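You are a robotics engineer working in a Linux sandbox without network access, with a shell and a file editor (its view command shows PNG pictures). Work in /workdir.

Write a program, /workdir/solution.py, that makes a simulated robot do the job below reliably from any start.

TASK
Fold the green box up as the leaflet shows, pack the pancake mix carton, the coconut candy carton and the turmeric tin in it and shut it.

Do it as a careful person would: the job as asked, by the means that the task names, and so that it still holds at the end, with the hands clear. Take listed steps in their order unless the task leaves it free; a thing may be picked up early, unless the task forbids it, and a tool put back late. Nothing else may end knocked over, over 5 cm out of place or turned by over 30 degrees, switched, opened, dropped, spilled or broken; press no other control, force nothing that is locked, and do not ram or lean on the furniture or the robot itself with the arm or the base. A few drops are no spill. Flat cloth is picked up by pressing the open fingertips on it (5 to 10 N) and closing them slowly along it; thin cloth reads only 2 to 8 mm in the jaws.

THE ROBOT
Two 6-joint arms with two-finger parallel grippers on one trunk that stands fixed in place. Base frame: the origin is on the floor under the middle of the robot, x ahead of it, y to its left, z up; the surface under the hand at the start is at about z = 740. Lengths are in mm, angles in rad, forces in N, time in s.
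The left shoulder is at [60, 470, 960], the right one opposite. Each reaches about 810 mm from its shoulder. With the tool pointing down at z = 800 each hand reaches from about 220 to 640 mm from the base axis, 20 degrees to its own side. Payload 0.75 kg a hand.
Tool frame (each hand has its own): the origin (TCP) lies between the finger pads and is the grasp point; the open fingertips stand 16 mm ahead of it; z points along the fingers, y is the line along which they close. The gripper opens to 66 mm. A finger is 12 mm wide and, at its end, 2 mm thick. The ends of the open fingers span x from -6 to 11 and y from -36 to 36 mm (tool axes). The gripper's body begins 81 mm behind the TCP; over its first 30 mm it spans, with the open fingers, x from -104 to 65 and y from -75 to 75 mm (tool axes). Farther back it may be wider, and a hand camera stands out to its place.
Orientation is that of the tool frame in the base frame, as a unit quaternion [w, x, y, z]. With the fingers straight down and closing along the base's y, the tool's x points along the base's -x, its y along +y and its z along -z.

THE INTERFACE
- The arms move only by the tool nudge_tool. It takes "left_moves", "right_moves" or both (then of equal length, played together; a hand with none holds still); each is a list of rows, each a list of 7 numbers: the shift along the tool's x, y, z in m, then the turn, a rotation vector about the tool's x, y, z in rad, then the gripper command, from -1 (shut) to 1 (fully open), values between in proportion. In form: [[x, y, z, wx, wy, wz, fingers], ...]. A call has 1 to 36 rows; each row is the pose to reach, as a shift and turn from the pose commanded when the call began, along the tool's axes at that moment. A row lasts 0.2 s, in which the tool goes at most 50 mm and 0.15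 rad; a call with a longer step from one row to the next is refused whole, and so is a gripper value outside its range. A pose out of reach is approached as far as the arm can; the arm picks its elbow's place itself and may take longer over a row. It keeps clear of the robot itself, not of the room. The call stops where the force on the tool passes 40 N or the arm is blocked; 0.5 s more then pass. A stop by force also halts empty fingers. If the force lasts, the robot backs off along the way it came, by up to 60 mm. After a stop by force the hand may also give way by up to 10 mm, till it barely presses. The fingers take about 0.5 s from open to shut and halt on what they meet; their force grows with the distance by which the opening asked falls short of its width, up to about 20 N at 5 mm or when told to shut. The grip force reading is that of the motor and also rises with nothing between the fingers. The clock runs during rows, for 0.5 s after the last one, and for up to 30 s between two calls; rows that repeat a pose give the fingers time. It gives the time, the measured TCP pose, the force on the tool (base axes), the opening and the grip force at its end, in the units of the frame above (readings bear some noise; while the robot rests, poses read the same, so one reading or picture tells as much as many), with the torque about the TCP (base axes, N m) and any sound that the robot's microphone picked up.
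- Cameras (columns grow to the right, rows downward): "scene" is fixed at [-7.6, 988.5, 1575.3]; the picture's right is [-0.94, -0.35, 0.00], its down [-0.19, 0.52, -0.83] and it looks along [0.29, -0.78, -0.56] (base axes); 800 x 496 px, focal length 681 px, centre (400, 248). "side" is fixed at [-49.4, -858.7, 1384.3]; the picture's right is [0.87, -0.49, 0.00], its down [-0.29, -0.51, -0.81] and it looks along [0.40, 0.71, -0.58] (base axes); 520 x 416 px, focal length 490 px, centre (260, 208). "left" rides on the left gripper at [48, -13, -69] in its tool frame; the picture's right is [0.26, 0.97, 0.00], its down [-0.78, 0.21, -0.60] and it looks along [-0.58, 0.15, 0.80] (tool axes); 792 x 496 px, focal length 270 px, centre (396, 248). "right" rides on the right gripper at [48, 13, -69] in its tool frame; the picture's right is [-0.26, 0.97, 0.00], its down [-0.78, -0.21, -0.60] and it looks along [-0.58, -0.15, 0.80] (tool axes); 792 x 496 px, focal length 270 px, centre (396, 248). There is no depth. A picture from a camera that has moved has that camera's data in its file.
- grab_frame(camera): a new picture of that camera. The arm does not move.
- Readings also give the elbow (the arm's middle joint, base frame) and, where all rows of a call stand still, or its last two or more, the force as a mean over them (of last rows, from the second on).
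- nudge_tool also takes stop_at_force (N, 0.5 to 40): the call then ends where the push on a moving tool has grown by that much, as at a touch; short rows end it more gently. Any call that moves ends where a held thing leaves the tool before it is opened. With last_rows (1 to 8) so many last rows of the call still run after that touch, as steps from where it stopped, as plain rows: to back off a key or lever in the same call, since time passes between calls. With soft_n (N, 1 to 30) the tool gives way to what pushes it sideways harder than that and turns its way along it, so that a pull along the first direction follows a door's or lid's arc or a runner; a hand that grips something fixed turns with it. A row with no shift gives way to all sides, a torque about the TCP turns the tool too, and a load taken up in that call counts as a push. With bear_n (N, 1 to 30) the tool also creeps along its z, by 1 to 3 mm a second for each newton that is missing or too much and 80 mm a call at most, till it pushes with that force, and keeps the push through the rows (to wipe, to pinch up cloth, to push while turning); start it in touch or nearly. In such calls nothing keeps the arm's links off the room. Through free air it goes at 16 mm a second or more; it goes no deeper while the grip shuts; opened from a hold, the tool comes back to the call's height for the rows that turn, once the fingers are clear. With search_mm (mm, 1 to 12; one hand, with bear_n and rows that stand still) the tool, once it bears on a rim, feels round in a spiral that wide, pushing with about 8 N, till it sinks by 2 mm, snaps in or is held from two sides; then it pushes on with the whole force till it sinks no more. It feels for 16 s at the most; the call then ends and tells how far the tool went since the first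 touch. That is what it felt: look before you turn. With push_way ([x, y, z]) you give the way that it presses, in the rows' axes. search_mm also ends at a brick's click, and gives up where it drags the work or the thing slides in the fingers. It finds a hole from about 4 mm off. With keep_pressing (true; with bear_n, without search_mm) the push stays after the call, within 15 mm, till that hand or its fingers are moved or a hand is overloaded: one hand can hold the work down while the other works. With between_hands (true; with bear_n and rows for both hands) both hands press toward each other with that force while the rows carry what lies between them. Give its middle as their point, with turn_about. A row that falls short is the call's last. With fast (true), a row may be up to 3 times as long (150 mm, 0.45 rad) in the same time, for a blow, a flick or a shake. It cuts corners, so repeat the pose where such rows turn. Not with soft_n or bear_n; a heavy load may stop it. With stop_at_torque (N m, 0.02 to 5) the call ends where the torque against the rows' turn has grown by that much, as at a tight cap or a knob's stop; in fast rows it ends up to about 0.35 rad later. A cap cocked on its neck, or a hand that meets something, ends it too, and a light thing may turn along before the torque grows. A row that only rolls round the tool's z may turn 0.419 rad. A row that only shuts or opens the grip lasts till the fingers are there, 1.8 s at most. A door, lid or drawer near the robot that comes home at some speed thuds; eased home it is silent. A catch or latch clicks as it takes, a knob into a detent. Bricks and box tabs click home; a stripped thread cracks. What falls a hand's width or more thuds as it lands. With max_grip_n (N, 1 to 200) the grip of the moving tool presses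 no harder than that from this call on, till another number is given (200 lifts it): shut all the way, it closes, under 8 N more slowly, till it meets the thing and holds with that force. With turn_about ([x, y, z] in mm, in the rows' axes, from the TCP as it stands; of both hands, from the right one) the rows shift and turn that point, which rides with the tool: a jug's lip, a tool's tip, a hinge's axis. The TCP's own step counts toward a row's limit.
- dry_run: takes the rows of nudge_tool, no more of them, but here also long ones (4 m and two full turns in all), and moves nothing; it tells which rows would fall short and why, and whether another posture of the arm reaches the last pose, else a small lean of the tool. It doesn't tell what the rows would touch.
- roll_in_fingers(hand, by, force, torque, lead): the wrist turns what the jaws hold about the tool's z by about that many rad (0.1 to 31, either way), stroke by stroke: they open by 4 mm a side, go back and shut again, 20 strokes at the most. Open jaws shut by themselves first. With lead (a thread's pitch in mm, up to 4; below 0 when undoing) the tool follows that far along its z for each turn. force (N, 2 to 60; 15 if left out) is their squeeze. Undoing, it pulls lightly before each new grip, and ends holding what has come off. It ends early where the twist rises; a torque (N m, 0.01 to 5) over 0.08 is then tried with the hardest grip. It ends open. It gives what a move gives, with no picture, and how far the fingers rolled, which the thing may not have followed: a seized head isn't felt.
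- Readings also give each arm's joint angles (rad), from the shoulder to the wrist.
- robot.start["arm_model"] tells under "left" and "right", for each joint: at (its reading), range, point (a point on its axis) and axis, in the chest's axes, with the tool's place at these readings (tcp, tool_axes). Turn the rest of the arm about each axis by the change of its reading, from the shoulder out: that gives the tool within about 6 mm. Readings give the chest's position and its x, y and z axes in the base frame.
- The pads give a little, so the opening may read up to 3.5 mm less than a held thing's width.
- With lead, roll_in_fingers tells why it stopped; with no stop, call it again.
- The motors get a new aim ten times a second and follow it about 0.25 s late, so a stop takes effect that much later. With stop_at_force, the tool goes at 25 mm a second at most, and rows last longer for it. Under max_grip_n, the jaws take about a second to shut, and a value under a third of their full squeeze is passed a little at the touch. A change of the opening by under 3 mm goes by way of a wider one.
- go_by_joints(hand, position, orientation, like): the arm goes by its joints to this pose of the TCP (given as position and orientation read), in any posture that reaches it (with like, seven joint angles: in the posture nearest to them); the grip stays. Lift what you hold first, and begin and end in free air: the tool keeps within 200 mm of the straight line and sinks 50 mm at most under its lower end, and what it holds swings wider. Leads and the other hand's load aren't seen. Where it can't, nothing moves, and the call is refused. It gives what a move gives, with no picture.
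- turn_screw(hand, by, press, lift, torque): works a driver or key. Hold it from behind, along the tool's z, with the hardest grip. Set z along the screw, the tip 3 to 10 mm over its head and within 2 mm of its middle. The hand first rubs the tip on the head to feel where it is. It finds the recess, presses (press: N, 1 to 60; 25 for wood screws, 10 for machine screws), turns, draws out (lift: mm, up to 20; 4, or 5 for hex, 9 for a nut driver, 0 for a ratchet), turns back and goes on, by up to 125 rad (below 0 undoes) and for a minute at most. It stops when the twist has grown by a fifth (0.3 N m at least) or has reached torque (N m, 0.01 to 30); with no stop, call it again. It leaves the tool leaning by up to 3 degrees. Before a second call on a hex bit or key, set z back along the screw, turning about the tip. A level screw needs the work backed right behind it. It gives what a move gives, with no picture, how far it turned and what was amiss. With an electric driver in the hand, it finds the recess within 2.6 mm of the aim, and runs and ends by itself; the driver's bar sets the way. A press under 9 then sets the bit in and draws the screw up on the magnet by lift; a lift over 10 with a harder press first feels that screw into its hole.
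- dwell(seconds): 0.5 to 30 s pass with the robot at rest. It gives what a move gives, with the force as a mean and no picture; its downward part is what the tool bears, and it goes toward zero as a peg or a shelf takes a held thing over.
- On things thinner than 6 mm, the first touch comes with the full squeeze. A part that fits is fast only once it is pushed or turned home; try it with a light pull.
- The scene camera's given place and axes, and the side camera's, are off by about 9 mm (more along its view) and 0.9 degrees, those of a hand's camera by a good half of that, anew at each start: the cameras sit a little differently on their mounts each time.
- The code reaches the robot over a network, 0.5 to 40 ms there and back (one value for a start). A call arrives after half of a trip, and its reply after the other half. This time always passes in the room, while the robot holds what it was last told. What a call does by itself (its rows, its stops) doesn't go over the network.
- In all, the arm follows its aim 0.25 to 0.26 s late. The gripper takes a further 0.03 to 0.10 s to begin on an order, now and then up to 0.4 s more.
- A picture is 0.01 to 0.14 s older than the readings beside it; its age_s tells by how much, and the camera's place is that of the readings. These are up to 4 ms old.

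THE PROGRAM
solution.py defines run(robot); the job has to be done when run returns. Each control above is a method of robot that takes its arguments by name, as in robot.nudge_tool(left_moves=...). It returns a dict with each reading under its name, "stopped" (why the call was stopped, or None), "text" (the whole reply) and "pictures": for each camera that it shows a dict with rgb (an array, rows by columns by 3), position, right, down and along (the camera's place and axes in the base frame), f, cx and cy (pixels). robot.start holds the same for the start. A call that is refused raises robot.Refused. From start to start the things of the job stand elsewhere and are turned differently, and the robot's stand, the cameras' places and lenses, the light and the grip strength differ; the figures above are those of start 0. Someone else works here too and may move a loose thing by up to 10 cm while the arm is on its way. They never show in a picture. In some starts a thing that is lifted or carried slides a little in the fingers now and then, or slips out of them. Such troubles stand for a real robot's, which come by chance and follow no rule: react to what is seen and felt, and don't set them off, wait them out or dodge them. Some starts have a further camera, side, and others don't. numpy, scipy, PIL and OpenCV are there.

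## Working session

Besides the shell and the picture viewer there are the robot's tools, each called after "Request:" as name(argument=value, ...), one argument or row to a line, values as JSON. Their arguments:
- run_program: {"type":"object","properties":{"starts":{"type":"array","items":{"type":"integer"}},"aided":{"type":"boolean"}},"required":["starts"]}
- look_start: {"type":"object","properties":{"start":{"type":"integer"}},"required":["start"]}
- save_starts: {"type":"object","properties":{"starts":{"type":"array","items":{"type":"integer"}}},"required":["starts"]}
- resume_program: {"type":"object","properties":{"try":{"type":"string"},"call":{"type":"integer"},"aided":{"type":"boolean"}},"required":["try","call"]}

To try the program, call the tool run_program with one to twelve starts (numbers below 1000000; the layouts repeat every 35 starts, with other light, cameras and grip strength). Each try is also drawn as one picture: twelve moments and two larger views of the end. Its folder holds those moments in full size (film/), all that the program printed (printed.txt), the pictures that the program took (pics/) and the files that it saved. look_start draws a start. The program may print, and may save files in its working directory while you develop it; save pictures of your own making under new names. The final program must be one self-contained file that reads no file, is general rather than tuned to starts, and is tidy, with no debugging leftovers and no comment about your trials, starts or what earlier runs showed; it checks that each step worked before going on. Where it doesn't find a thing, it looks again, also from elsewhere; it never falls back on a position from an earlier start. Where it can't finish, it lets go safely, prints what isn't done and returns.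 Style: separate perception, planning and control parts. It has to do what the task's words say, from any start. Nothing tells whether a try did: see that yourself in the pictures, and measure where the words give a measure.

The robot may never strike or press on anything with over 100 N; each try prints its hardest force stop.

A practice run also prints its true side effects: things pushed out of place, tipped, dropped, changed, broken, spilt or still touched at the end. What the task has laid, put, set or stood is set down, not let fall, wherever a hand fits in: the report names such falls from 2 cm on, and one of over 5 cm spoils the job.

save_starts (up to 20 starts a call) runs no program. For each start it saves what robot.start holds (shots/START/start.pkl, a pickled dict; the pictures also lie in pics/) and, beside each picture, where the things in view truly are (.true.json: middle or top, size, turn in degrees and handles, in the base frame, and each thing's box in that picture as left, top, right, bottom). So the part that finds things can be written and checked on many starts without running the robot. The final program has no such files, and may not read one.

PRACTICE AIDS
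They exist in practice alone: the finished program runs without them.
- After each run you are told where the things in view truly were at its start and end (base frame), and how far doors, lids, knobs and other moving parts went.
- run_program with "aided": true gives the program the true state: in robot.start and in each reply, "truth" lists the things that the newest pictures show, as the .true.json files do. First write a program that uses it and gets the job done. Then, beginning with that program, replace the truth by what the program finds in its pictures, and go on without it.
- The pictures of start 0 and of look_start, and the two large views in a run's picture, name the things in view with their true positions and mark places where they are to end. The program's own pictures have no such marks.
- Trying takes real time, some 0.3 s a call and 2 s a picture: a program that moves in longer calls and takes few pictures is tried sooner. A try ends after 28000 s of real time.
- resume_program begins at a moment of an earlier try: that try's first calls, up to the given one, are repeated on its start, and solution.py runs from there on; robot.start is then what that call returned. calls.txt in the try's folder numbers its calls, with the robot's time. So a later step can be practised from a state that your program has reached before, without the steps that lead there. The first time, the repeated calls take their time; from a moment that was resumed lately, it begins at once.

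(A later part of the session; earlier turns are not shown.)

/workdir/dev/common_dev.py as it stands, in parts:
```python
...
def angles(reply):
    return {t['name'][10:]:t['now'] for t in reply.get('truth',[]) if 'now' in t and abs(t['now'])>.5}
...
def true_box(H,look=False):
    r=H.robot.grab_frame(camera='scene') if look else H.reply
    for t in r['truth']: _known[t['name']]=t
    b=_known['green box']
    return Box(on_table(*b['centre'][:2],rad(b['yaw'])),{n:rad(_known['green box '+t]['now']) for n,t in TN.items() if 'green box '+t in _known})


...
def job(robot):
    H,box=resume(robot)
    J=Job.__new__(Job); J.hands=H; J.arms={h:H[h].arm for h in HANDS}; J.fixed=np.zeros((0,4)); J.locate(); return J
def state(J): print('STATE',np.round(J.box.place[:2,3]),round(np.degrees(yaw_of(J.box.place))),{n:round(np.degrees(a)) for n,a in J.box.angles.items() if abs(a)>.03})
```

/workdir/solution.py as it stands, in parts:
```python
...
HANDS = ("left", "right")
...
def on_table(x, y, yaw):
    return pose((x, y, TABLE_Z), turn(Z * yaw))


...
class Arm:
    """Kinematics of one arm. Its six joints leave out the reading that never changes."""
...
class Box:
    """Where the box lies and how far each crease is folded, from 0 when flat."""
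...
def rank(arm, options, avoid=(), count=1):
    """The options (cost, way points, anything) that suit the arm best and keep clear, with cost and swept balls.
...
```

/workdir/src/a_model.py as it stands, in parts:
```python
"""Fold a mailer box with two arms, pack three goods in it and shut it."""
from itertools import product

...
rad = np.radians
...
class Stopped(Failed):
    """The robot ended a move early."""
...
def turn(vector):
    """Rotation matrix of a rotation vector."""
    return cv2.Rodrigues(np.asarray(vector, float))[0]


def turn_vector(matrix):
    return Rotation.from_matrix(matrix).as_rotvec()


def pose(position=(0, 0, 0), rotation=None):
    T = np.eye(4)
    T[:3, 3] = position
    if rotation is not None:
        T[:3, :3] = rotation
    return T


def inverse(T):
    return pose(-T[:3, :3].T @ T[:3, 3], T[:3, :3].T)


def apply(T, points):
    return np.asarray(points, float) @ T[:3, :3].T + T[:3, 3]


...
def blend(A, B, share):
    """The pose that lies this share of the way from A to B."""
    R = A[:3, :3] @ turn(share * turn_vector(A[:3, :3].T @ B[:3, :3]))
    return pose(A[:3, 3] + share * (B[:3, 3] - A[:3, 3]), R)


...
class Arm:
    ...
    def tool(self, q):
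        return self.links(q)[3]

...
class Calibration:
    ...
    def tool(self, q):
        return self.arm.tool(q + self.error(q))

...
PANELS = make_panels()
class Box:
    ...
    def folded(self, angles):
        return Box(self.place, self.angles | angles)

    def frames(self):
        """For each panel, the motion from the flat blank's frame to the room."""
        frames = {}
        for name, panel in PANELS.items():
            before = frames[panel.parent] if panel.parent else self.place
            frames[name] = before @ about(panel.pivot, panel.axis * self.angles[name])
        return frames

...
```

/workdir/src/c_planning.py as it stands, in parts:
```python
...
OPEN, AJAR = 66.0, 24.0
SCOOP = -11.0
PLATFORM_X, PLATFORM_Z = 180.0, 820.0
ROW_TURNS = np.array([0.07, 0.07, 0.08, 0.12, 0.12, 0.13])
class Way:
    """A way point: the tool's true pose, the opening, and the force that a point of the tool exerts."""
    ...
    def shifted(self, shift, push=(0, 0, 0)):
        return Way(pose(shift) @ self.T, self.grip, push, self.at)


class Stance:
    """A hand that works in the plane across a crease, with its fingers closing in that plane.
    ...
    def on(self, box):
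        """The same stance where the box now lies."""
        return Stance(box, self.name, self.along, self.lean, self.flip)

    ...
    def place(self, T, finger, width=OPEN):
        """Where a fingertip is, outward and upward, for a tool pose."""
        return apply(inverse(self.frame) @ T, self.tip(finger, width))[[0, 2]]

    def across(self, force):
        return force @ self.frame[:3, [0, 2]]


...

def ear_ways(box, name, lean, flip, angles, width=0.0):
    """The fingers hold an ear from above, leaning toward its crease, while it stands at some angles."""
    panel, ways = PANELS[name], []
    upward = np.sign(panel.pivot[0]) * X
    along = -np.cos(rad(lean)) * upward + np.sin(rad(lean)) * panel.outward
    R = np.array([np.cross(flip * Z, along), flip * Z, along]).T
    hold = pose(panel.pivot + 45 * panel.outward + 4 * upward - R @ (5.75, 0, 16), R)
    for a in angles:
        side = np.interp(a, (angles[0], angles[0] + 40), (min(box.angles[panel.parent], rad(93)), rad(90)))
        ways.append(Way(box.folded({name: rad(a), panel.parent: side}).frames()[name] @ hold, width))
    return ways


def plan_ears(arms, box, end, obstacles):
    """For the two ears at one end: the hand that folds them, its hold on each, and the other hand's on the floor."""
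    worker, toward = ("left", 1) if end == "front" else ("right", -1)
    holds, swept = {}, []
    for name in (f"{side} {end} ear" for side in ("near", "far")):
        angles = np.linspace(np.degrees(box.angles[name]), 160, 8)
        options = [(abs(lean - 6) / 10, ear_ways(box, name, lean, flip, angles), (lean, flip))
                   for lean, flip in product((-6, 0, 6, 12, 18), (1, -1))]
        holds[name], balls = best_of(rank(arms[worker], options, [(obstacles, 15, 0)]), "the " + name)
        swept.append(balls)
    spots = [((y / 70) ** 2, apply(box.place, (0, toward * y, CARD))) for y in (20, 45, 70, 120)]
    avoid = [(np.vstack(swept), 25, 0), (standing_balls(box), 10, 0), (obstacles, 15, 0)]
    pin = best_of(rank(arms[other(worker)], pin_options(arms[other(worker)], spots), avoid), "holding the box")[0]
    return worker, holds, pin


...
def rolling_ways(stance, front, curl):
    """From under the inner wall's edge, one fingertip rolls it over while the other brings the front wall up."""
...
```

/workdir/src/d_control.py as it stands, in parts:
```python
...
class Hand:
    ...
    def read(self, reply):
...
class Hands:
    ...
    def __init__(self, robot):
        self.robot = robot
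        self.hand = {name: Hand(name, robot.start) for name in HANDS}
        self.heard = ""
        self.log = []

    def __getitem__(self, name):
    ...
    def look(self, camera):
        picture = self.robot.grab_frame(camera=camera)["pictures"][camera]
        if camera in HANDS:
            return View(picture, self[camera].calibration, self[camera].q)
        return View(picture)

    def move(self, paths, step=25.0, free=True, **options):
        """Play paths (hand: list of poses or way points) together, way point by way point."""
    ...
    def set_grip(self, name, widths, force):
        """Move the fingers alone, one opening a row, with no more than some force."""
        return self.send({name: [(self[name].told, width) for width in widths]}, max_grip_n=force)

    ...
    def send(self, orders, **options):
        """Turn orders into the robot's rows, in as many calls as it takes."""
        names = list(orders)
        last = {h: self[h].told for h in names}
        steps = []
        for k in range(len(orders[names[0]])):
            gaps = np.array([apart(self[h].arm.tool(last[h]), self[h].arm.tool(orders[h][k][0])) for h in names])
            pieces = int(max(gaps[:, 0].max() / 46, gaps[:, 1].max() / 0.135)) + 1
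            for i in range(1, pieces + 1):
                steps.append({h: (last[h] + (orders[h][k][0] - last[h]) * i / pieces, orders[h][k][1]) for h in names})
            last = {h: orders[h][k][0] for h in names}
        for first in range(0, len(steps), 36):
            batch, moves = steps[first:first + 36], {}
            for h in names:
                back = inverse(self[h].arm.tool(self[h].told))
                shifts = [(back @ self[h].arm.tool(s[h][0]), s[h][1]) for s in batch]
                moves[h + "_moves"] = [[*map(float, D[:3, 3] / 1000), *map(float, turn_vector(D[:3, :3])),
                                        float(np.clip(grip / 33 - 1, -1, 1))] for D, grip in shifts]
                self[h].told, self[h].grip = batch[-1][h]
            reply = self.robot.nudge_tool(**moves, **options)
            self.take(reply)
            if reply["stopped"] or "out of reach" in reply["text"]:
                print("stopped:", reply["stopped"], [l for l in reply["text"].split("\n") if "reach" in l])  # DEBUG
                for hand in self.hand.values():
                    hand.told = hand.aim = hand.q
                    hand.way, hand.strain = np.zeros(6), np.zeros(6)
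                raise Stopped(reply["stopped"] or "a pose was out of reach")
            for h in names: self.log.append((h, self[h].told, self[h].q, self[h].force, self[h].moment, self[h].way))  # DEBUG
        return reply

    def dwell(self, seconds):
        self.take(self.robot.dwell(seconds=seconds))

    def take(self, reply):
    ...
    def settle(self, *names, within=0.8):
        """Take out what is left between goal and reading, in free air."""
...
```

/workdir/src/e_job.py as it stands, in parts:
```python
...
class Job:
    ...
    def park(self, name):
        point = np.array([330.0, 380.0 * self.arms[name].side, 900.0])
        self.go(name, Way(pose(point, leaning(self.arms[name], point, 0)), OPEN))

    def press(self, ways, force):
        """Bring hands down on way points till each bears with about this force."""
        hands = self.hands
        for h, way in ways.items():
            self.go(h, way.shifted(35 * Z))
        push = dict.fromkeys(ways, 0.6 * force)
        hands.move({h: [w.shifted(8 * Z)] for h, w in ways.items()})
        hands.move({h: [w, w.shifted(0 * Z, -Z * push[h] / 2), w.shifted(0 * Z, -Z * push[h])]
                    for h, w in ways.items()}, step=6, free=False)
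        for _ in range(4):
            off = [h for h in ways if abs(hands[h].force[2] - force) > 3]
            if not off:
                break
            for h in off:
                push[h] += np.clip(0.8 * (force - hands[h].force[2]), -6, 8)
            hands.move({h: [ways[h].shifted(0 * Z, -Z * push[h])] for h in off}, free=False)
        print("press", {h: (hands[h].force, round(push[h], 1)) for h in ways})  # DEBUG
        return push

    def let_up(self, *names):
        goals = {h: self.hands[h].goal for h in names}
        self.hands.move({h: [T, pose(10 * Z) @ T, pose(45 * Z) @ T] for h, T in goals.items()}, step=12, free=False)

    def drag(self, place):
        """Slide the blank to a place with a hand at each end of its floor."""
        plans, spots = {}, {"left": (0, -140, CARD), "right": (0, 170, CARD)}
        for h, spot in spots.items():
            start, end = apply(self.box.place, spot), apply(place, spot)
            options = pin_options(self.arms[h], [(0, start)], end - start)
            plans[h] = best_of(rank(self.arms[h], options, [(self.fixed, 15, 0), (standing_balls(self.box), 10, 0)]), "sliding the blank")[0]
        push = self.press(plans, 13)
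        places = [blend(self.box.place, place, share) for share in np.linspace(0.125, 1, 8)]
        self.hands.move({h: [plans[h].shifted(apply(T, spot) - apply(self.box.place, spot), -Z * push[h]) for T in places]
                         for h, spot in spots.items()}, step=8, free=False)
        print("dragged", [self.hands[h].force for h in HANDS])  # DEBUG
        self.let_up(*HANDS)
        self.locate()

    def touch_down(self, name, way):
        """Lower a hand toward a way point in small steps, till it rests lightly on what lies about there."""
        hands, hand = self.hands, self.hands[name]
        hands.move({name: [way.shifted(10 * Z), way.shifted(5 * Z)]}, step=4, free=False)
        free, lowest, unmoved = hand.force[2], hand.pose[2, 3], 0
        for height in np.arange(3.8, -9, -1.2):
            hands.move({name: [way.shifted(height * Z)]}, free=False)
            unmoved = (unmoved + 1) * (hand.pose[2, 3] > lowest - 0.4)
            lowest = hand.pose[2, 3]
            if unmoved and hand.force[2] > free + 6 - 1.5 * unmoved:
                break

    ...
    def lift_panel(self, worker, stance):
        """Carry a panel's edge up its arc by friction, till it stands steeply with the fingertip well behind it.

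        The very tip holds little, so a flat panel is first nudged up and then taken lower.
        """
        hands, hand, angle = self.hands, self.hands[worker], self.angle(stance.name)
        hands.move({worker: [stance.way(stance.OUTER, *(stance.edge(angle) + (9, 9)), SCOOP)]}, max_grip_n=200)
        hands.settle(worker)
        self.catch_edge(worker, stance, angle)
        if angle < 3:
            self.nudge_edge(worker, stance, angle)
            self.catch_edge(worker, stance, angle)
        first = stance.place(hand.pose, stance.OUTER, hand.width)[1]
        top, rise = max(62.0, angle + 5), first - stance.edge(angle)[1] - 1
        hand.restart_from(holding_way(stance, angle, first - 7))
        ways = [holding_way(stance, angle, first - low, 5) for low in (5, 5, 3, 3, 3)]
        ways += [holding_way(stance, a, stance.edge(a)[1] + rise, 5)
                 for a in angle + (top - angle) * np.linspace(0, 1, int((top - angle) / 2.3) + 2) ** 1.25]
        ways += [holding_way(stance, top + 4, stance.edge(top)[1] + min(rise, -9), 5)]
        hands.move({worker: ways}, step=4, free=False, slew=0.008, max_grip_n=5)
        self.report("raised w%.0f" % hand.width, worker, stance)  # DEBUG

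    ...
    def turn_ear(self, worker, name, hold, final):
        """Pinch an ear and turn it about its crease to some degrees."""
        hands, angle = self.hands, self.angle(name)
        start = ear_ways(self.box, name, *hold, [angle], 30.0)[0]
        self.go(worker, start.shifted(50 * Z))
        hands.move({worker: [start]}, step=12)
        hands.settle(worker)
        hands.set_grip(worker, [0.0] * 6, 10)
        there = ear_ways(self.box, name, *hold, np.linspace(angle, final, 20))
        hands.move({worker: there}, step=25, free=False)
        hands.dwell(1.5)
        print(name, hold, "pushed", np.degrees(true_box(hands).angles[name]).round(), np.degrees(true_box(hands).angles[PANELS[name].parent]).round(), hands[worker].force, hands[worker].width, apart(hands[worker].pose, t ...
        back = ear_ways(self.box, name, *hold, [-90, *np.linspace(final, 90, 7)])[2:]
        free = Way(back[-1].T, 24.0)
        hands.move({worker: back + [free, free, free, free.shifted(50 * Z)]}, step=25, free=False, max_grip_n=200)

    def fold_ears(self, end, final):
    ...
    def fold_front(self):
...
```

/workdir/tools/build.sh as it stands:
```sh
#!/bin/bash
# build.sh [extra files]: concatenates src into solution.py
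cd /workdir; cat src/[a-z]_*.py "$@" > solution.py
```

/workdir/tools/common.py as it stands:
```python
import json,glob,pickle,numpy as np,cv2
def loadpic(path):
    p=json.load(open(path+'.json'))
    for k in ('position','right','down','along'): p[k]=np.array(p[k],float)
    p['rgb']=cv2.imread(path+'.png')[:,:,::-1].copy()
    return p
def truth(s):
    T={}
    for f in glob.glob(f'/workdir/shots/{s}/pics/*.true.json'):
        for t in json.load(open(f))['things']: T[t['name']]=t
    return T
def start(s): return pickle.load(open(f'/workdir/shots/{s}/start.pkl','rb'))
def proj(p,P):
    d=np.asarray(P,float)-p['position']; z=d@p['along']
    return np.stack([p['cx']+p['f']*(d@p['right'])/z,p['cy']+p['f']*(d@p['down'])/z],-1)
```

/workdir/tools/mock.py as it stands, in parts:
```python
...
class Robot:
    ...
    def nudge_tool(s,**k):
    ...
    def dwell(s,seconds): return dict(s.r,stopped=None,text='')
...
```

```bash
cd /workdir && python3 - <<'E'
p='src/c_planning.py'; s=open(p).read()
a=s.index("def ear_ways("); b=s.index("def plan_ears(")
s=s[:a]+'''def ear_ways(box, name, lean, flip, angles, width=0.0):
    """The fingers hold an ear from above, leaning toward its crease, while it stands at some angles.

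    The wrist cannot roll all the way with it, so they stand askew of an ear that points far outward.
    """
    panel, ways = PANELS[name], []
    upward = np.sign(panel.pivot[0]) * X
    along = -np.cos(rad(lean)) * upward + np.sin(rad(lean)) * panel.outward
    R = np.array([np.cross(flip * Z, along), flip * Z, along]).T
    grasp = panel.pivot + 45 * panel.outward + 4 * upward
    for a in angles:
        side = np.interp(a, (angles[0], angles[0] + 40), (min(box.angles[panel.parent], rad(93)), rad(90)))
        frame = box.folded({name: rad(a), panel.parent: side}).frames()[name]
        askew = turn(panel.axis * rad(max(EAR_GRIPPED - a, 0))) @ R
        ways.append(Way(frame @ pose(grasp - askew @ (5.75, 0, 16), askew), width))
    return ways


'''+s[b:]
s=s.replace("SCOOP = -11.0","SCOOP = -11.0\nEAR_GRIPPED = -12.0")
open(p,'w').write(s)
p='src/e_job.py'; s=open(p).read()
s=s.replace('''        hands.settle(worker)
        hands.set_grip(worker, [0.0] * 6, 10)
        there = ear_ways(self.box, name, *hold, np.linspace(angle, final, 20))
''','''        hands.settle(worker)
        first = max(angle, EAR_GRIPPED)
        hands.move({worker: ear_ways(self.box, name, *hold, np.linspace(angle, first + 0.1, 4), 18.0)}, step=10, free=False)
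        hands.set_grip(worker, [0.0] * 5, 10)
        there = ear_ways(self.box, name, *hold, np.linspace(first, final, 20))
''')
s=s.replace("hands.dwell(1.5)","hands.dwell(2.5)")
open(p,'w').write(s)
E
cat > dev/e15.py <<'E'
def run(robot):
    J=job(robot)
    state(J)
    if os.environ.get('MOCK'): Job.get_behind=lambda s,w,st:(s.lift_panel(w,st),st)[1];Job.locate=lambda s:None
    J.fold_ears('front',154); state(J)
    J.fold_ears('back',160); state(J)
    J.fold_front(); state(J)
E
tools/build.sh dev/common_dev.py dev/e15.py && N=300 python3 tools/mock.py runs/044_start12 221 2>&1| grep -E "plan|==|mock|Fail"
```

```text
  plan the near front ear 1.1
  plan the far front ear 1.7
  plan holding the box 2.0
  plan the near back ear 0.0
mock time 60 calls 30
  File "/workdir/tools/mock.py", line 38, in <module>
    worker, holds, pin = plan_ears(self.arms, self.box, end, self.fixed)
  File "/workdir/solution.py", line 721, in plan_ears
    raise Failed(f"no arm posture was found for {what}")
solution.Failed: no arm posture was found for the far back ear
```

```bash
cd /workdir && cat > tools/t6.py <<'E'
import sys,io,contextlib,time; sys.path[:0]=['/workdir','/workdir/tools']
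import numpy as np, solution as S, common
from solution import *
s0=common.start(0); arms={h:Arm(h,s0) for h in HANDS}
ang={k:rad(v) for k,v in {'near side': 93, 'near front ear': -42, 'near back ear': -40, 'far side': 91, 'far front ear': -35, 'far back ear': -35}.items()}
for yaw in (172,180,188):
 for x in (350,370,390,410):
  row=[]
  for y in (-30,0,30,60):
    b=Box(on_table(x,y,rad(yaw)),ang); r=[]
    for end,h in (('front','left'),('back','right')):
      cs=[]
      for side in ('near','far'):
        name=f'{side} {end} ear'; angles=np.linspace(np.degrees(b.angles[name]),160,8)
        o=rank(arms[h],[(abs(l-6)/10,ear_ways(b,name,l,f,angles),0) for l,f in product((-6,0,6,12,18),(1,-1))])
        cs.append('%2.0f'%o[0][0] if o else '--')
      r.append(','.join(cs))
    row.append('y%d '%y+' '.join(r))
  print(yaw,x,' | '.join(row))
E
python3 tools/t6.py
```

```text
172 350 y-30  0, 4 11, 0 | y0  0, 0 12, 0 | y30  0, 0 12, 0 | y60  0, 0 11, 2
172 370 y-30  0, 8  2, 0 | y0  0, 3  3, 0 | y30  0, 0  3, 1 | y60  0, 0  4, 5
172 390 y-30  0,--  2, 0 | y0  0, 7  2, 0 | y30  0, 2  3, 3 | y60  0, 0  3, 9
172 410 y-30  0,--  1, 0 | y0  0,--  2, 2 | y30  0, 6  2, 6 | y60  0, 2  3,--
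180 350 y-30  2, 1  1, 0 | y0  2, 0  1, 0 | y30  1, 0  2, 1 | y60  1, 0  2, 6
180 370 y-30  1, 3  0, 0 | y0  1, 0  1, 0 | y30  0, 0  1, 3 | y60  0, 0  1,--
180 390 y-30  1, 7  0, 0 | y0  0, 2  0, 2 | y30  0, 0  1, 7 | y60  0, 0  1,--
180 410 y-30  0,--  0, 1 | y0  0, 5  0, 5 | y30  0, 1  0,-- | y60  0, 0  1,--
188 350 y-30 12, 0  0, 0 | y0 13, 0  0, 0 | y30 12, 0  0, 4 | y60 12, 0  0,--
188 370 y-30  3, 1  0, 0 | y0  3, 0  0, 3 | y30  2, 0  0, 8 | y60  2, 0  0,--
188 390 y-30  3, 3  0, 2 | y0  2, 0  0, 7 | y30  2, 0  0,-- | y60  1, 0  0,--
188 410 y-30  2, 6  0, 6 | y0  2, 2  0,-- | y30  2, 0  0,-- | y60  1, 0  0,--
```

```bash
cd /workdir && python3 - <<'E'
p='src/e_job.py'; s=open(p).read()
a=s.index("        push = self.press(plans, 13)"); b=s.index("    def touch_down(")
s=s[:a]+'''        push = self.press(plans, 14)
        hands = self.hands
        first = {h: hands[h].pose[:3, 3] for h in HANDS}
        shifts = {h: [apply(blend(self.box.place, place, share), spot) - apply(self.box.place, spot)
                      for share in np.linspace(0.125, 1, 8)] for h, spot in spots.items()}
        hands.move({h: [plans[h].shifted(s, -Z * push[h]) for s in shifts[h]] for h in HANDS}, step=8, free=False)
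        lead = dict.fromkeys(HANDS, 0 * Z)
        for _ in range(3):
            short = {h: (shifts[h][-1] - hands[h].pose[:3, 3] + first[h]) * (1, 1, 0) for h in HANDS}
            print("short", np.round(list(short.values())), [hands[h].force for h in HANDS])  # DEBUG
            if max(map(np.linalg.norm, short.values())) < 3:
                break
            lead = {h: lead[h] + short[h] for h in HANDS}
            hands.move({h: [plans[h].shifted(shifts[h][-1] + lead[h], -Z * push[h])] for h in HANDS}, step=5, free=False)
        for hand in (hands[h] for h in HANDS):
            hand.aim = hand.q
        self.let_up(*HANDS)
        self.locate()

'''+s[b:]
open(p,'w').write(s)
E
cat > dev/e15.py <<'E'
def run(robot):
    J=job(robot)
    state(J)
    if os.environ.get('MOCK'): Job.get_behind=lambda s,w,st:(s.lift_panel(w,st),st)[1];Job.locate=lambda s:None
    J.drag(on_table(375,0,np.pi)); state(J)
    if os.environ.get('MOCK'): J.box.place=on_table(375,0,np.pi)
    J.fold_ears('front',154); state(J)
    J.fold_ears('back',160); state(J)
    J.fold_front(); state(J)
E
tools/build.sh dev/common_dev.py dev/e15.py && N=300 python3 tools/mock.py runs/044_start12 221 2>&1| grep -E "plan|==|mock|Fail"
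```

```text
  plan sliding the blank 0.1
  plan sliding the blank 0.1
  plan the near front ear 0.7
  plan the far front ear 0.4
  plan holding the box 1.9
  plan the near back ear 0.6
  plan the far back ear 0.4
  plan holding the box 1.9
  plan the front wall 0.0
  plan holding the box 1.3
== front 0 1 pin [ 0. 45.  3.] [ 0.2   0.27 -0.94]
mock time 213 calls 139
```

Request:
resume_program(
  try="runs/044_start12",
  call=221,
  aided=true,
)

```text
start 12: the program crashed; ended at 668 s after 147 calls; force stops 0; side effects: kit box is still touched; kit box front is still touched; kit box inner is still touched; picture: runs/045_start12/film.png
truly, at the start (base frame, mm): green box middle [459.0, 78.0, 741.0], turned -175.0 degrees; pancake mix carton middle [408.0, -432.0, 752.0], turned -172.0 degrees; green box inside top [459.0, 76.0, 743.0], turned -175.0 degrees; coconut candy carton middle [631.0, 349.0, 750.0], turned -27.0 degrees; turmeric tin middle [300.0, 374.0, 751.0], turned -114.0 degrees; green box right back ear middle [353.0, -55.0, 741.0], turned to 0.0 degrees (shut 90.0, open 0.0); green box right lid wing middle [374.0, -176.0, 741.0], turned to 0.0 degrees (shut 90.0, open 0.0); green box back wall middle [470.0, -45.0, 741.0], turned to -0.0 degrees (shut 90.0, open 0.0); green box right front ear middle [330.0, 189.0, 741.0], turned to -0.0 degrees (shut 90.0, open 0.0); green box right side middle [341.0, 67.0, 741.0], turned to 0.0 degrees (shut 90.0, open 0.0); green box lid middle [481.0, -162.0, 741.0], turned to 0.0 degrees (shut 90.0, open 0.0); green box inner wall middle [441.0, 260.0, 741.0], turned to -0.0 degrees (shut 90.0, open 0.0); green box wall top middle [444.0, 230.0, 741.0], turned to -0.0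 degrees (shut 90.0, open 0.0); green box front wall middle [447.0, 201.0, 741.0], turned to -0.0 degrees (shut 90.0, open 0.0); green box lid flap middle [492.0, -275.0, 741.0], turned to 0.0 degrees (shut 90.0, open 0.0); green box left back ear middle [588.0, -33.0, 741.0], turned to 0.0 degrees (shut 90.0, open 0.0)
truly, at the end (base frame, mm): green box middle [389.0, 1.0, 741.0], turned -176.0 degrees; pancake mix carton middle [408.0, -432.0, 752.0], turned -172.0 degrees; green box inside top [389.0, -1.0, 743.0], turned -176.0 degrees; coconut candy carton middle [631.0, 349.0, 750.0], turned -27.0 degrees; turmeric tin middle [300.0, 374.0, 751.0], turned -114.0 degrees; green box wall top middle [383.0, 95.0, 794.0], turned to 97.1 degrees (shut 90.0, open 0.0); green box inner wall middle [385.0, 70.0, 778.0], turned to 29.3 degrees (shut 90.0, open 0.0); green box front wall middle [383.0, 98.0, 768.0], turned to 89.3 degrees (shut 90.0, open 0.0); green box left front ear middle [445.0, 97.0, 768.0], turned to 91.3 degrees (shut 90.0, open 0.0); green box right front ear middle [321.0, 90.0, 768.0], turned to 91.2 degrees (shut 90.0, open 0.0); green box back wall middle [397.0, -122.0, 742.0], turned to 0.1 degrees (shut 90.0, open 0.0); green box right back ear middle [333.0, -96.0, 768.0], turned to 89.7 degrees (shut 90.0, open 0.0); green box left back ear middle [457.0, -88.0, 768.0], turned to 89.7 degrees (shut 90.0, open 0.0); green box right side middle [298.0, -5.0, 768.0], turned to 90.3 degrees (shut 90.0, open 0.0); green box left side middle [480.0, 7.0, 768.0], turned to 90.3 degrees (shut 90.0, open 0.0); green box lid middle [404.0, -240.0, 742.0], turned to -0.1 degrees (shut 90.0, open 0.0)
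truly, parts that move: green box right back ear turns from 90 (shut) to 0 (open) degrees: 0 at the start, -72.5 to 158 on the way, 89.7 at the end; green box right lid wing turns from 90 (shut) to 0 (open) degrees: 0 at the start, 0 to 0.1 on the way, 0.1 at the end; green box back wall turns from 90 (shut) to 0 (open) degrees: -0 at the start, -0.1 to 0.2 on the way, 0.1 at the end; green box right front ear turns from 90 (shut) to 0 (open) degrees: -0 at the start, -75.1 to 152.6 on the way, 91.2 at the end; green box right side turns from 90 (shut) to 0 (open) degrees: 0 at the start, 0 to 159.9 on the way, 90.3 at the end; green box lid turns from 90 (shut) to 0 (open) degrees: 0 at the start, -0.2 to 0.1 on the way, -0.1 at the end; green box inner wall turns from 90 (shut) to 0 (open) degrees: -0 at the start, -0 to 29.3 on the way, 29.3 at the end; green box wall top turns from 90 (shut) to 0 (open) degrees: -0 at the start, -0 to 97.1 on the way, 97.1 at the end
'near front ear': 86, 'near back ear': 90, 'far side': 90, 'far front ear': 87, 'far back ear': 90}
  plan the front wall 0.0
  plan holding the box 1.3
== front 0 1 pin [-0. 45.  3.] [ 0.21  0.27 -0.94]
press {'right': (array([-0.5,  1.7, 23.2]), 13.2)}
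edge w53 tip [56.9 -0.6] r,u 56.9 -1.0 F [ 9. 15.] ang 0.4 [0. 0.]
nudged tip [56.9 -0.4] r,u 56.9 -0.8 F [ 2. -3.] ang 0.4 [-0.  0.]
edge w48 tip [57.1 -1.8] r,u 57.1 -2.2 F [ 7. 13.] ang 0.4 [-1. -1.]
raised w17 tip [20.5 19.5] r,u 28.2 2.8 F [5. 2.] ang 37.9 [-6. -1.]
edge w41 tip [50.5  2.8] r,u 48.7 -13.6 F [2. 2.] ang 18.8 [-0.  0.]
raised w26 tip [15.4  8.7] r,u 17.1 -4.3 F [ 5. -0.] ang 43.7 [-3.  0.]
curled tip [18.4 22. ] r,u 28.6 1.6 F [7. 1.] ang 46.9 [-3. -0.]
STATE [389.   1.] -176 {'front': 17, 'top': 22, 'near side': 89, 'near front ear': 86, 'near back ear': 90, 'far side': 90, 'far front ear': 87, 'far back ear': 90}
inner [91. 32.] w0 F [1. 2.] [17, 22, 1, 89, 90, 86, 87] [389.   1.]
inner [48. 59.] w35 F [ 3. -2.] [41, 33, 4, 89, 90, 86, 87] [389.   1.]
inner [22. 64.] w44 F [4. 3.] [65, 34, 4, 89, 90, 88, 88] [389.   1.]
inner [-2. 66.] w44 F [3. 4.] [86, 34, 4, 89, 90, 89, 89] [389.   1.]
inner [-22.  59.] w41 F [6. 6.] [91, 74, 7, 89, 89, 99, 100] [389.   1.]
inner [-36.  45.] w41 F [4. 6.] [90, 96, 12, 90, 90, 93, 93] [389.   1.]
stopped: stopped in row 4 (left hand): the held thing left the tool; the commanded pose is now the measured one []
Traceback (most recent call last):
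  File "solution.py", line 1335, in run
    J.fold_front(); state(J)
    ~~~~~~~~~~~~^^
  File "solution.py", line 1211, in fold_front
    hands.move({"left": [way]}, step=6, free=False)
    ~~~~~~~~~~^^^^^^^^^^^^^^^^^^^^^^^^^^^^^^^^^^^^^
  File "solution.py", line 865, in move
    return self.play(rows, free, **options)
           ~~~~~~~~~^^^^^^^^^^^^^^^^^^^^^^^
  File "solution.py", line 905, in play
    reply = self.send(orders, **options)
  File "solution.py", line 1286, in _saving_send
    return _save(self,_send(self,*a,**k))
                      ~~~~~^^^^^^^^^^^^^
  File "solution.py", line 938, in send
    raise Stopped(reply["stopped"] or "a pose was out of reach")
<run_path>.Stopped: stopped in row 4 (left hand): the held thing left the tool; the commanded pose is now the measured one
```

```bash
cd /workdir && head -30 runs/045_start12/printed.txt | cut -c1-220; tail -12 runs/045_start12/calls.txt; ls runs/045_start12/film | tail -3
```

```text
resumed at 408.40_429.4_-76.4.pkl off 0.20
STATE [411.   9.] -175 {'near side': 95, 'near front ear': -42, 'near back ear': -40, 'far side': 91, 'far front ear': -23, 'far back ear': -28}
  plan sliding the blank 0.1
  plan sliding the blank 0.1
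press {'left': (array([-3.3,  3.1, 15.1]), np.float64(3.0)), 'right': (array([-1.2, -1. , 11.3]), np.float64(3.4))}
short [[-1.  0. -0.]
 [-1.  0. -0.]] [array([ 2.5, -2.2, -1.5]), array([3.2, 2.9, 0.4])]
STATE [390.   2.] -176 {'near side': 95, 'near front ear': -42, 'near back ear': -40, 'far side': 91, 'far front ear': -23, 'far back ear': -28}
  plan the near front ear 1.3
  plan the far front ear 0.6
  plan holding the box 3.9
press {'right': (array([-1.9, -1.9, 15.2]), np.float64(6.2))}
near front ear (-6, -1) pushed 153.0 89.0 [0.1 0.  3.5] 2.3 (np.float64(3.183550913172604), np.float64(0.011073885759206389))
far front ear (6, -1) pushed 154.0 90.0 [-5.4  3.5  5.1] 2.3 (np.float64(2.9540909177993124), np.float64(0.009185495529300805))
STATE [389.   3.] -176 {'near side': 90, 'near front ear': 86, 'near back ear': -40, 'far side': 91, 'far front ear': 87, 'far back ear': -28}
  plan the near back ear 0.1
  plan the far back ear 3.7
  plan holding the box 2.8
press {'left': (array([-1.3,  0.7, 17.5]), 9.0)}
near back ear (6, 1) pushed 158.0 87.0 [ 3.8  3.  -3.8] 2.3 (np.float64(3.2232511423773205), np.float64(0.011685893180320229))
far back ear (6, 1) pushed 156.0 84.0 [ -6.5 -10.    3.1] 3.2 (np.float64(6.640703311221434), np.float64(0.0070098019992782335))
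STATE [388.   3.] -176 {'near side': 89, 'near front ear': 86, 'near back ear': 90, 'far side': 90, 'far front ear': 87, 'far back ear': 90}
  plan the front wall 0.0
  plan holding the box 1.3
== front 0 1 pin [-0. 45.  3.] [ 0.21  0.27 -0.94]
press {'right': (array([-0.5,  1.7, 23.2]), 13.2)}
edge w53 tip [56.9 -0.6] r,u 56.9 -1.0 F [ 9. 15.] ang 0.4 [0. 0.]
nudged tip [56.9 -0.4] r,u 56.9 -0.8 F [ 2. -3.] ang 0.4 [-0.  0.]
edge w48 tip [57.1 -1.8] r,u 57.1 -2.2 F [ 7. 13.] ang 0.4 [-1. -1.]
raised w17 tip [20.5 19.5] r,u 28.2 2.8 F [5. 2.] ang 37.9 [-6. -1.]
357 656.9 s grab_frame
358 658.8 s nudge_tool
359 658.8 s grab_frame
360 660.7 s nudge_tool
361 660.7 s grab_frame
362 662.1 s nudge_tool
363 662.1 s grab_frame
364 663.8 s nudge_tool
365 663.8 s grab_frame
366 666.1 s nudge_tool
367 666.2 s grab_frame
368 667.8 s nudge_tool
09_657s.png
10_662s.png
11_668s.png
```

View /workdir/runs/045_start12/film.png

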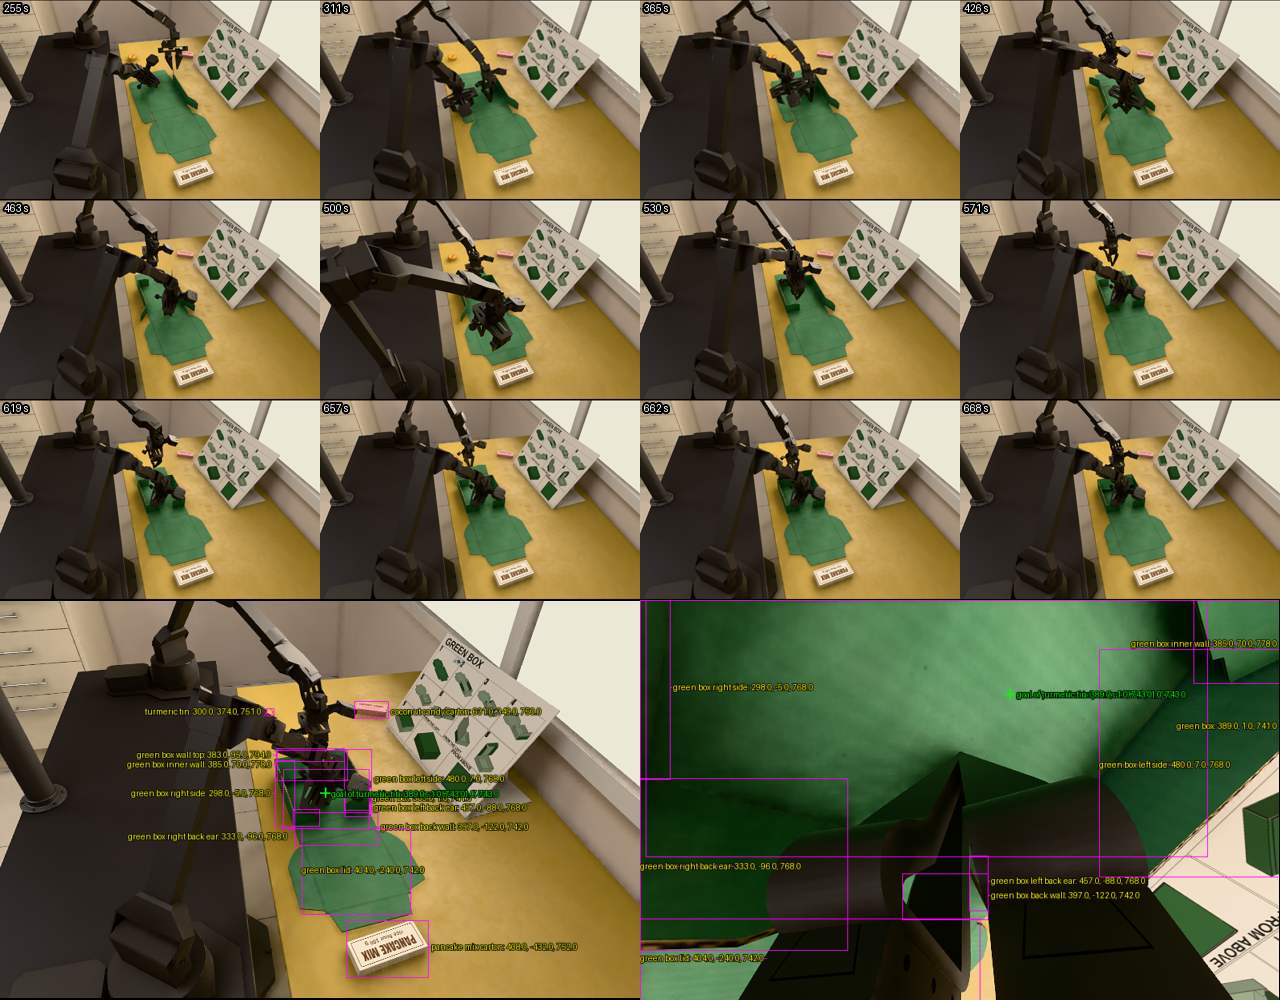

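```bash
cd /workdir
python3 - <<'E'
p='src/d_control.py'; s=open(p).read()
a=s.index("        for first in range(0, len(steps), 36):"); b=s.index("    def dwell(")
s=s[:a]+'''        while steps:
            batch, moves = steps[:36], {}
            for h in batch[0]:
                back = inverse(self[h].arm.tool(self[h].told))
                shifts = [(back @ self[h].arm.tool(s[h][0]), s[h][1]) for s in batch]
                moves[h + "_moves"] = [[*map(float, D[:3, 3] / 1000), *map(float, turn_vector(D[:3, :3])),
                                        float(np.clip(grip / 33 - 1, -1, 1))] for D, grip in shifts]
                self[h].told, self[h].grip = batch[-1][h]
            reply = self.robot.nudge_tool(**moves, **options)
            self.take(reply)
            why = reply["stopped"] or ("a pose was out of reach" if "out of reach" in reply["text"] else "")
            if why:
                print("stopped:", why, [self[h].force for h in HANDS])  # DEBUG
                holding = {h: (self[h].told, self[h].grip) for h in HANDS}
                for hand in self.hand.values():
                    hand.told = hand.q
                if "held thing left" in why and not self.carrying:
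                    done = int(re.search(r"row (\\d+)", why)[1]) if "row" in why else len(batch)
                    rest = [holding | step for step in steps[min(done, len(steps) - 1):]]
                    return self.send({h: [step[h] for step in rest] for h in HANDS}, **options)
                for hand in self.hand.values():
                    hand.aim, hand.way, hand.strain = hand.q, np.zeros(6), np.zeros(6)
                raise Stopped(why)
            steps = steps[36:]
        return reply

'''+s[b:]
s=s.replace('''        self.heard = ""
        self.log = []
''','''        self.heard = ""
        self.carrying = False
''')
open(p,'w').write(s)
p='src/a_model.py'; s=open(p).read()
s=s.replace("from itertools import product","import re\nfrom itertools import product")
open(p,'w').write(s)
p='src/e_job.py'; s=open(p).read()
s=s.replace("push[h] += np.clip(0.8 * (force - hands[h].force[2]), -6, 8)","push[h] = max(push[h] + np.clip(0.8 * (force - hands[h].force[2]), -6, 8), 0.5 * force)")
open(p,'w').write(s)
E
cat > dev/e18.py <<'E'
def run(robot):
    J=job(robot); hands=J.hands
    stance=Stance(J.box,'front',0,0,1)
    ways = rolling_ways(stance, 17, 22)[-3:]
    def rep(t):
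        b = true_box(hands, True); print(t, np.round(stance.on(b).place(hands["left"].pose, -1, hands["left"].width)), "w%.1f" % hands["left"].width, "F", np.round(stance.across(hands["left"].force)), np.round(hands['right'].force),[round(np.degrees(b.angles[n])) for n in ("front", "top", "inner", "near side", "far side", "near front ear", "far front ear")], np.round(b.place[:2, 3]))
    for way in ways:
        hands.move({"left": [way]}, step=6, free=False); rep('%.0f'%way.grip)
    hands.set_grip("left", [0.0] * 5, 200); rep('squeezed'); print(hands.reply['text'][:700])
    hands.set_grip("left", [14, 20, 30, 45, OPEN, OPEN], 200); rep('open')
    J.let_up("left"); rep('up')
    J.park('left'); hands.look('right')
E
tools/build.sh dev/common_dev.py dev/e18.py && N=3 python3 tools/mock.py runs/045_start12 366 2>&1
```

```text
open [-36.  23.] w66.0 F [4. 6.] [ 0. -2. 22.] [90, 96, 12, 90, 90, 93, 93] [389.   1.]
up [-41.  94.] w66.0 F [4. 6.] [ 0. -2. 22.] [90, 96, 12, 90, 90, 93, 93] [389.   1.]

mock time 10 calls 15
```

Request:
resume_program(
  try="runs/045_start12",
  call=366,
  aided=true,
)

```text
start 12: the program ran to its end; ended at 680 s after 16 calls; force stops 0; side effects: kit box is still touched; picture: runs/046_start12/film.png
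truly, at the start (base frame, mm): green box middle [459.0, 78.0, 741.0], turned -175.0 degrees; pancake mix carton middle [408.0, -432.0, 752.0], turned -172.0 degrees; green box inside top [459.0, 76.0, 743.0], turned -175.0 degrees; coconut candy carton middle [631.0, 349.0, 750.0], turned -27.0 degrees; turmeric tin middle [300.0, 374.0, 751.0], turned -114.0 degrees; green box right back ear middle [353.0, -55.0, 741.0], turned to 0.0 degrees (shut 90.0, open 0.0); green box right lid wing middle [374.0, -176.0, 741.0], turned to 0.0 degrees (shut 90.0, open 0.0); green box back wall middle [470.0, -45.0, 741.0], turned to -0.0 degrees (shut 90.0, open 0.0); green box right front ear middle [330.0, 189.0, 741.0], turned to -0.0 degrees (shut 90.0, open 0.0); green box right side middle [341.0, 67.0, 741.0], turned to 0.0 degrees (shut 90.0, open 0.0); green box lid middle [481.0, -162.0, 741.0], turned to 0.0 degrees (shut 90.0, open 0.0); green box inner wall middle [441.0, 260.0, 741.0], turned to -0.0 degrees (shut 90.0, open 0.0); green box wall top middle [444.0, 230.0, 741.0], turned to -0.0 degrees (shut 90.0, open 0.0); green box front wall middle [447.0, 201.0, 741.0], turned to -0.0 degrees (shut 90.0, open 0.0); green box lid flap middle [492.0, -275.0, 741.0], turned to 0.0 degrees (shut 90.0, open 0.0); green box left back ear middle [588.0, -33.0, 741.0], turned to 0.0 degrees (shut 90.0, open 0.0)
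truly, at the end (base frame, mm): green box middle [389.0, 1.0, 741.0], turned -176.0 degrees; pancake mix carton middle [408.0, -432.0, 752.0], turned -172.0 degrees; green box inside top [389.0, 0.0, 743.0], turned -176.0 degrees; coconut candy carton middle [631.0, 349.0, 750.0], turned -27.0 degrees; turmeric tin middle [300.0, 374.0, 751.0], turned -114.0 degrees; green box back wall middle [397.0, -122.0, 741.0], turned to 0.1 degrees (shut 90.0, open 0.0); green box right back ear middle [333.0, -96.0, 768.0], turned to 89.7 degrees (shut 90.0, open 0.0); green box left back ear middle [457.0, -88.0, 768.0], turned to 89.7 degrees (shut 90.0, open 0.0); green box right side middle [297.0, -5.0, 768.0], turned to 90.3 degrees (shut 90.0, open 0.0); green box left side middle [480.0, 7.0, 768.0], turned to 90.2 degrees (shut 90.0, open 0.0); green box right front ear middle [320.0, 91.0, 768.0], turned to 87.5 degrees (shut 90.0, open 0.0); green box left front ear middle [444.0, 100.0, 768.0], turned to 87.4 degrees (shut 90.0, open 0.0); green box front wall middle [381.0, 115.0, 762.0], turned to 50.2 degrees (shut 90.0, open 0.0); green box inner wall middle [381.0, 110.0, 806.0], turned to 34.7 degrees (shut 90.0, open 0.0); green box wall top middle [380.0, 130.0, 786.0], turned to 55.3 degrees (shut 90.0, open 0.0); green box lid middle [404.0, -240.0, 742.0], turned to -0.1 degrees (shut 90.0, open 0.0)
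truly, parts that move: green box right back ear turns from 90 (shut) to 0 (open) degrees: 0 at the start, -40.4 to 158 on the way, 89.7 at the end; green box right lid wing turns from 90 (shut) to 0 (open) degrees: 0 at the start, 0 to 0.1 on the way, 0.1 at the end; green box back wall turns from 90 (shut) to 0 (open) degrees: -0 at the start, -0.1 to 0.2 on the way, 0.1 at the end; green box right front ear turns from 90 (shut) to 0 (open) degrees: -0 at the start, -41.8 to 152.6 on the way, 87.5 at the end; green box right side turns from 90 (shut) to 0 (open) degrees: 0 at the start, 0 to 94.8 on the way, 90.3 at the end; green box lid turns from 90 (shut) to 0 (open) degrees: 0 at the start, -0.1 to 0.1 on the way, -0.1 at the end; green box inner wall turns from 90 (shut) to 0 (open) degrees: -0 at the start, -0 to 65.3 on the way, 34.7 at the end; green box wall top turns from 90 (shut) to 0 (open) degrees: -0 at the start, -0 to 97.6 on the way, 55.3 at the end
resumed at 666.10_391.0_-44.6.pkl off 0.40
32 [-30.  35.] w31.9 F [3. 8.] [ 1.  1. 21.] [0, 98, 33, 90, 90, 91, 0] [389.   1.]
stopped: stopped in row 3 (left hand): the held thing left the tool; the commanded pose is now the measured one [array([ 4.2, -4.7,  1.7]), array([-1.4, -3. ,  7.3])]
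20 [-19.  27.] w20.6 F [3. 1.] [ 1.  2. 16.] [0, 97, 61, 90, 90, 90, 0] [389.   1.]
10 [-17.  27.] w18.0 F [1. 4.] [ 2.  3. 16.] [0, 96, 65, 90, 90, 90, 0] [389.   1.]
squeezed [-17.  27.] w18.0 F [2. 4.] [ 2.  3. 18.] [0, 95, 65, 90, 90, 90, 0] [389.   1.]
t: 672.6
left_position: [388.7, 93.0, 784.4]
left_orientation: [0.0, -0.054, 0.999, -0.005]
left_wrist_force: [-2.4, 2.1, 4.4]
left_mean force: [-0.75, 1.72, 3.74]
left_moment: [-0.48, -0.12, 0.0]
left_grip_width: 18.0
left_gripper_force: 24.5
left_joint angles: [0.852, 0.731, 0.0, 1.401, 0.009, 1.002, 0.953]
left_elbow: [221.1, 285.9, 1144.2]
right_position: [387.2, -44.4, 759.8]
right_orientation: [0.069, 0.297, 0.938, 0.168]
right_wrist_force: [1.7, 2.9, 17.8]
right_mean force: [2.37, 2.67, 17.89]
right_moment: [0.13, -0.05, 0.03]
right_grip_width: 0.0
right_gripper_force: 26.3
right_joint angles: [0.922, 0.717, 0.0, 1.585, -0.033, 0.475, 1.559]
right_elbow: [205.9, -277.0, 1147.0]
left j
open [-42.  28.] w66.1 F [1. 1.] [ 2.  2. 19.] [0, 83, 48, 90, 90, 89, 0] [389.   1.]
up [-38.  72.] w66.1 F [-0. -2.] [ 1.  2. 18.] [50, 55, 35, 90, 90, 88, 87] [389.   1.]
```

```bash
cd /workdir && ls runs/046_start12/pics | tail -4; cat runs/046_start12/calls.txt | tail -17; python3 - <<'E'
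import sys; sys.path[:0]=['/workdir','/workdir/tools']
import common,json
T=common.truth(12)
for k,t in T.items():
    if 'inner' in k or 'top' in k or 'front wall' in k or k=='green box': print(t)
E
ls tmp | head -50
```

```text
435_scene.json
435_scene.png
437_right.json
437_right.png
366 666.1 s nudge_tool
367 666.2 s grab_frame
368 667.6 s nudge_tool
369 667.6 s grab_frame
370 668.9 s nudge_tool
371 669.7 s nudge_tool
372 669.7 s grab_frame
373 671.0 s nudge_tool
374 671.0 s grab_frame
375 672.6 s nudge_tool
376 672.6 s grab_frame
377 675.6 s nudge_tool
378 675.6 s grab_frame
379 677.2 s nudge_tool
380 677.2 s grab_frame
381 680.0 s nudge_tool
382 680.0 s grab_frame
{'name': 'green box', 'centre': [459.0, 78.0, 741.0], 'size': [183.0, 193.0, 3.0], 'yaw': -175.0, 'tilt': 0, 'foot_top_z': [740.0, 743.0], 'box': [151, 77, 328, 232]}
{'name': 'green box inner wall', 'centre': [441.0, 260.0, 741.0], 'handles': [[440.0, 278.0, 741.0]], 'moves': 'turns', 'axis': [1.0, 0.09, 0.0], 'pivot': [444.0, 234.0, 741.0], 'now': -0.0, 'shut_open': [90.0, 0.0], 'box': [366, 112, 417, 237]}
{'name': 'green box wall top', 'centre': [444.0, 230.0, 741.0], 'moves': 'turns', 'axis': [1.0, 0.09, 0.0], 'pivot': [444.0, 227.0, 741.0], 'now': -0.0, 'shut_open': [90.0, 0.0], 'box': [362, 111, 375, 235]}
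{'name': 'green box front wall', 'centre': [447.0, 201.0, 741.0], 'moves': 'turns', 'axis': [1.0, 0.09, 0.0], 'pivot': [449.0, 174.0, 741.0], 'now': -0.0, 'shut_open': [90.0, 0.0], 'box': [325, 102, 371, 236]}
a.png
b.png
cal12.pkl
st
state_cal12.pkl
state_e4.pkl
v.png
```

View /workdir/runs/046_start12/pics/437_right.png

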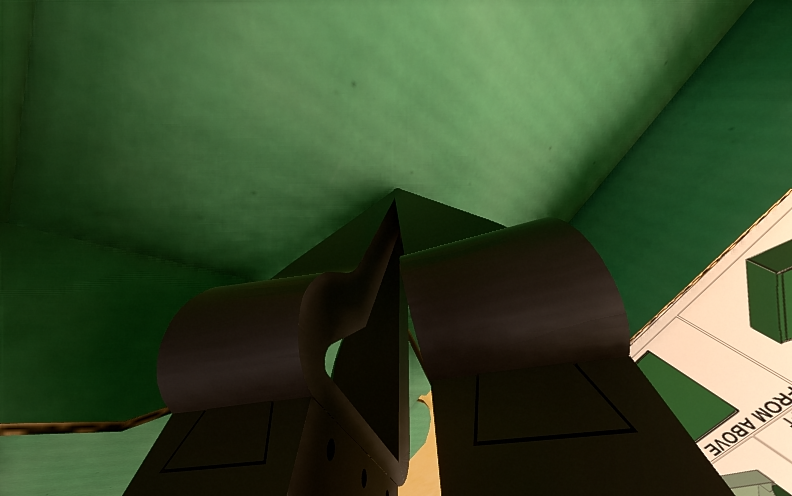

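```bash
cd /workdir && ls runs/007_start12/pics | grep left.png; python3 - <<'E'
import cv2,glob,numpy as np
fs=sorted(glob.glob('runs/007_start12/pics/*_left.png'))[1:]
ims=[cv2.imread(f)[:330] for f in fs[:6]]
cv2.imwrite('tmp/a.png',np.vstack([np.hstack(ims[i:i+2]) for i in (0,2,4)]))
E
```

```text
000_left.png
003_left.png
006_left.png
009_left.png
011_left.png
014_left.png
016_left.png
019_left.png
044_left.png
047_left.png
049_left.png
051_left.png
054_left.png
056_left.png
059_left.png
061_left.png
063_left.png
066_left.png
069_left.png
071_left.png
```

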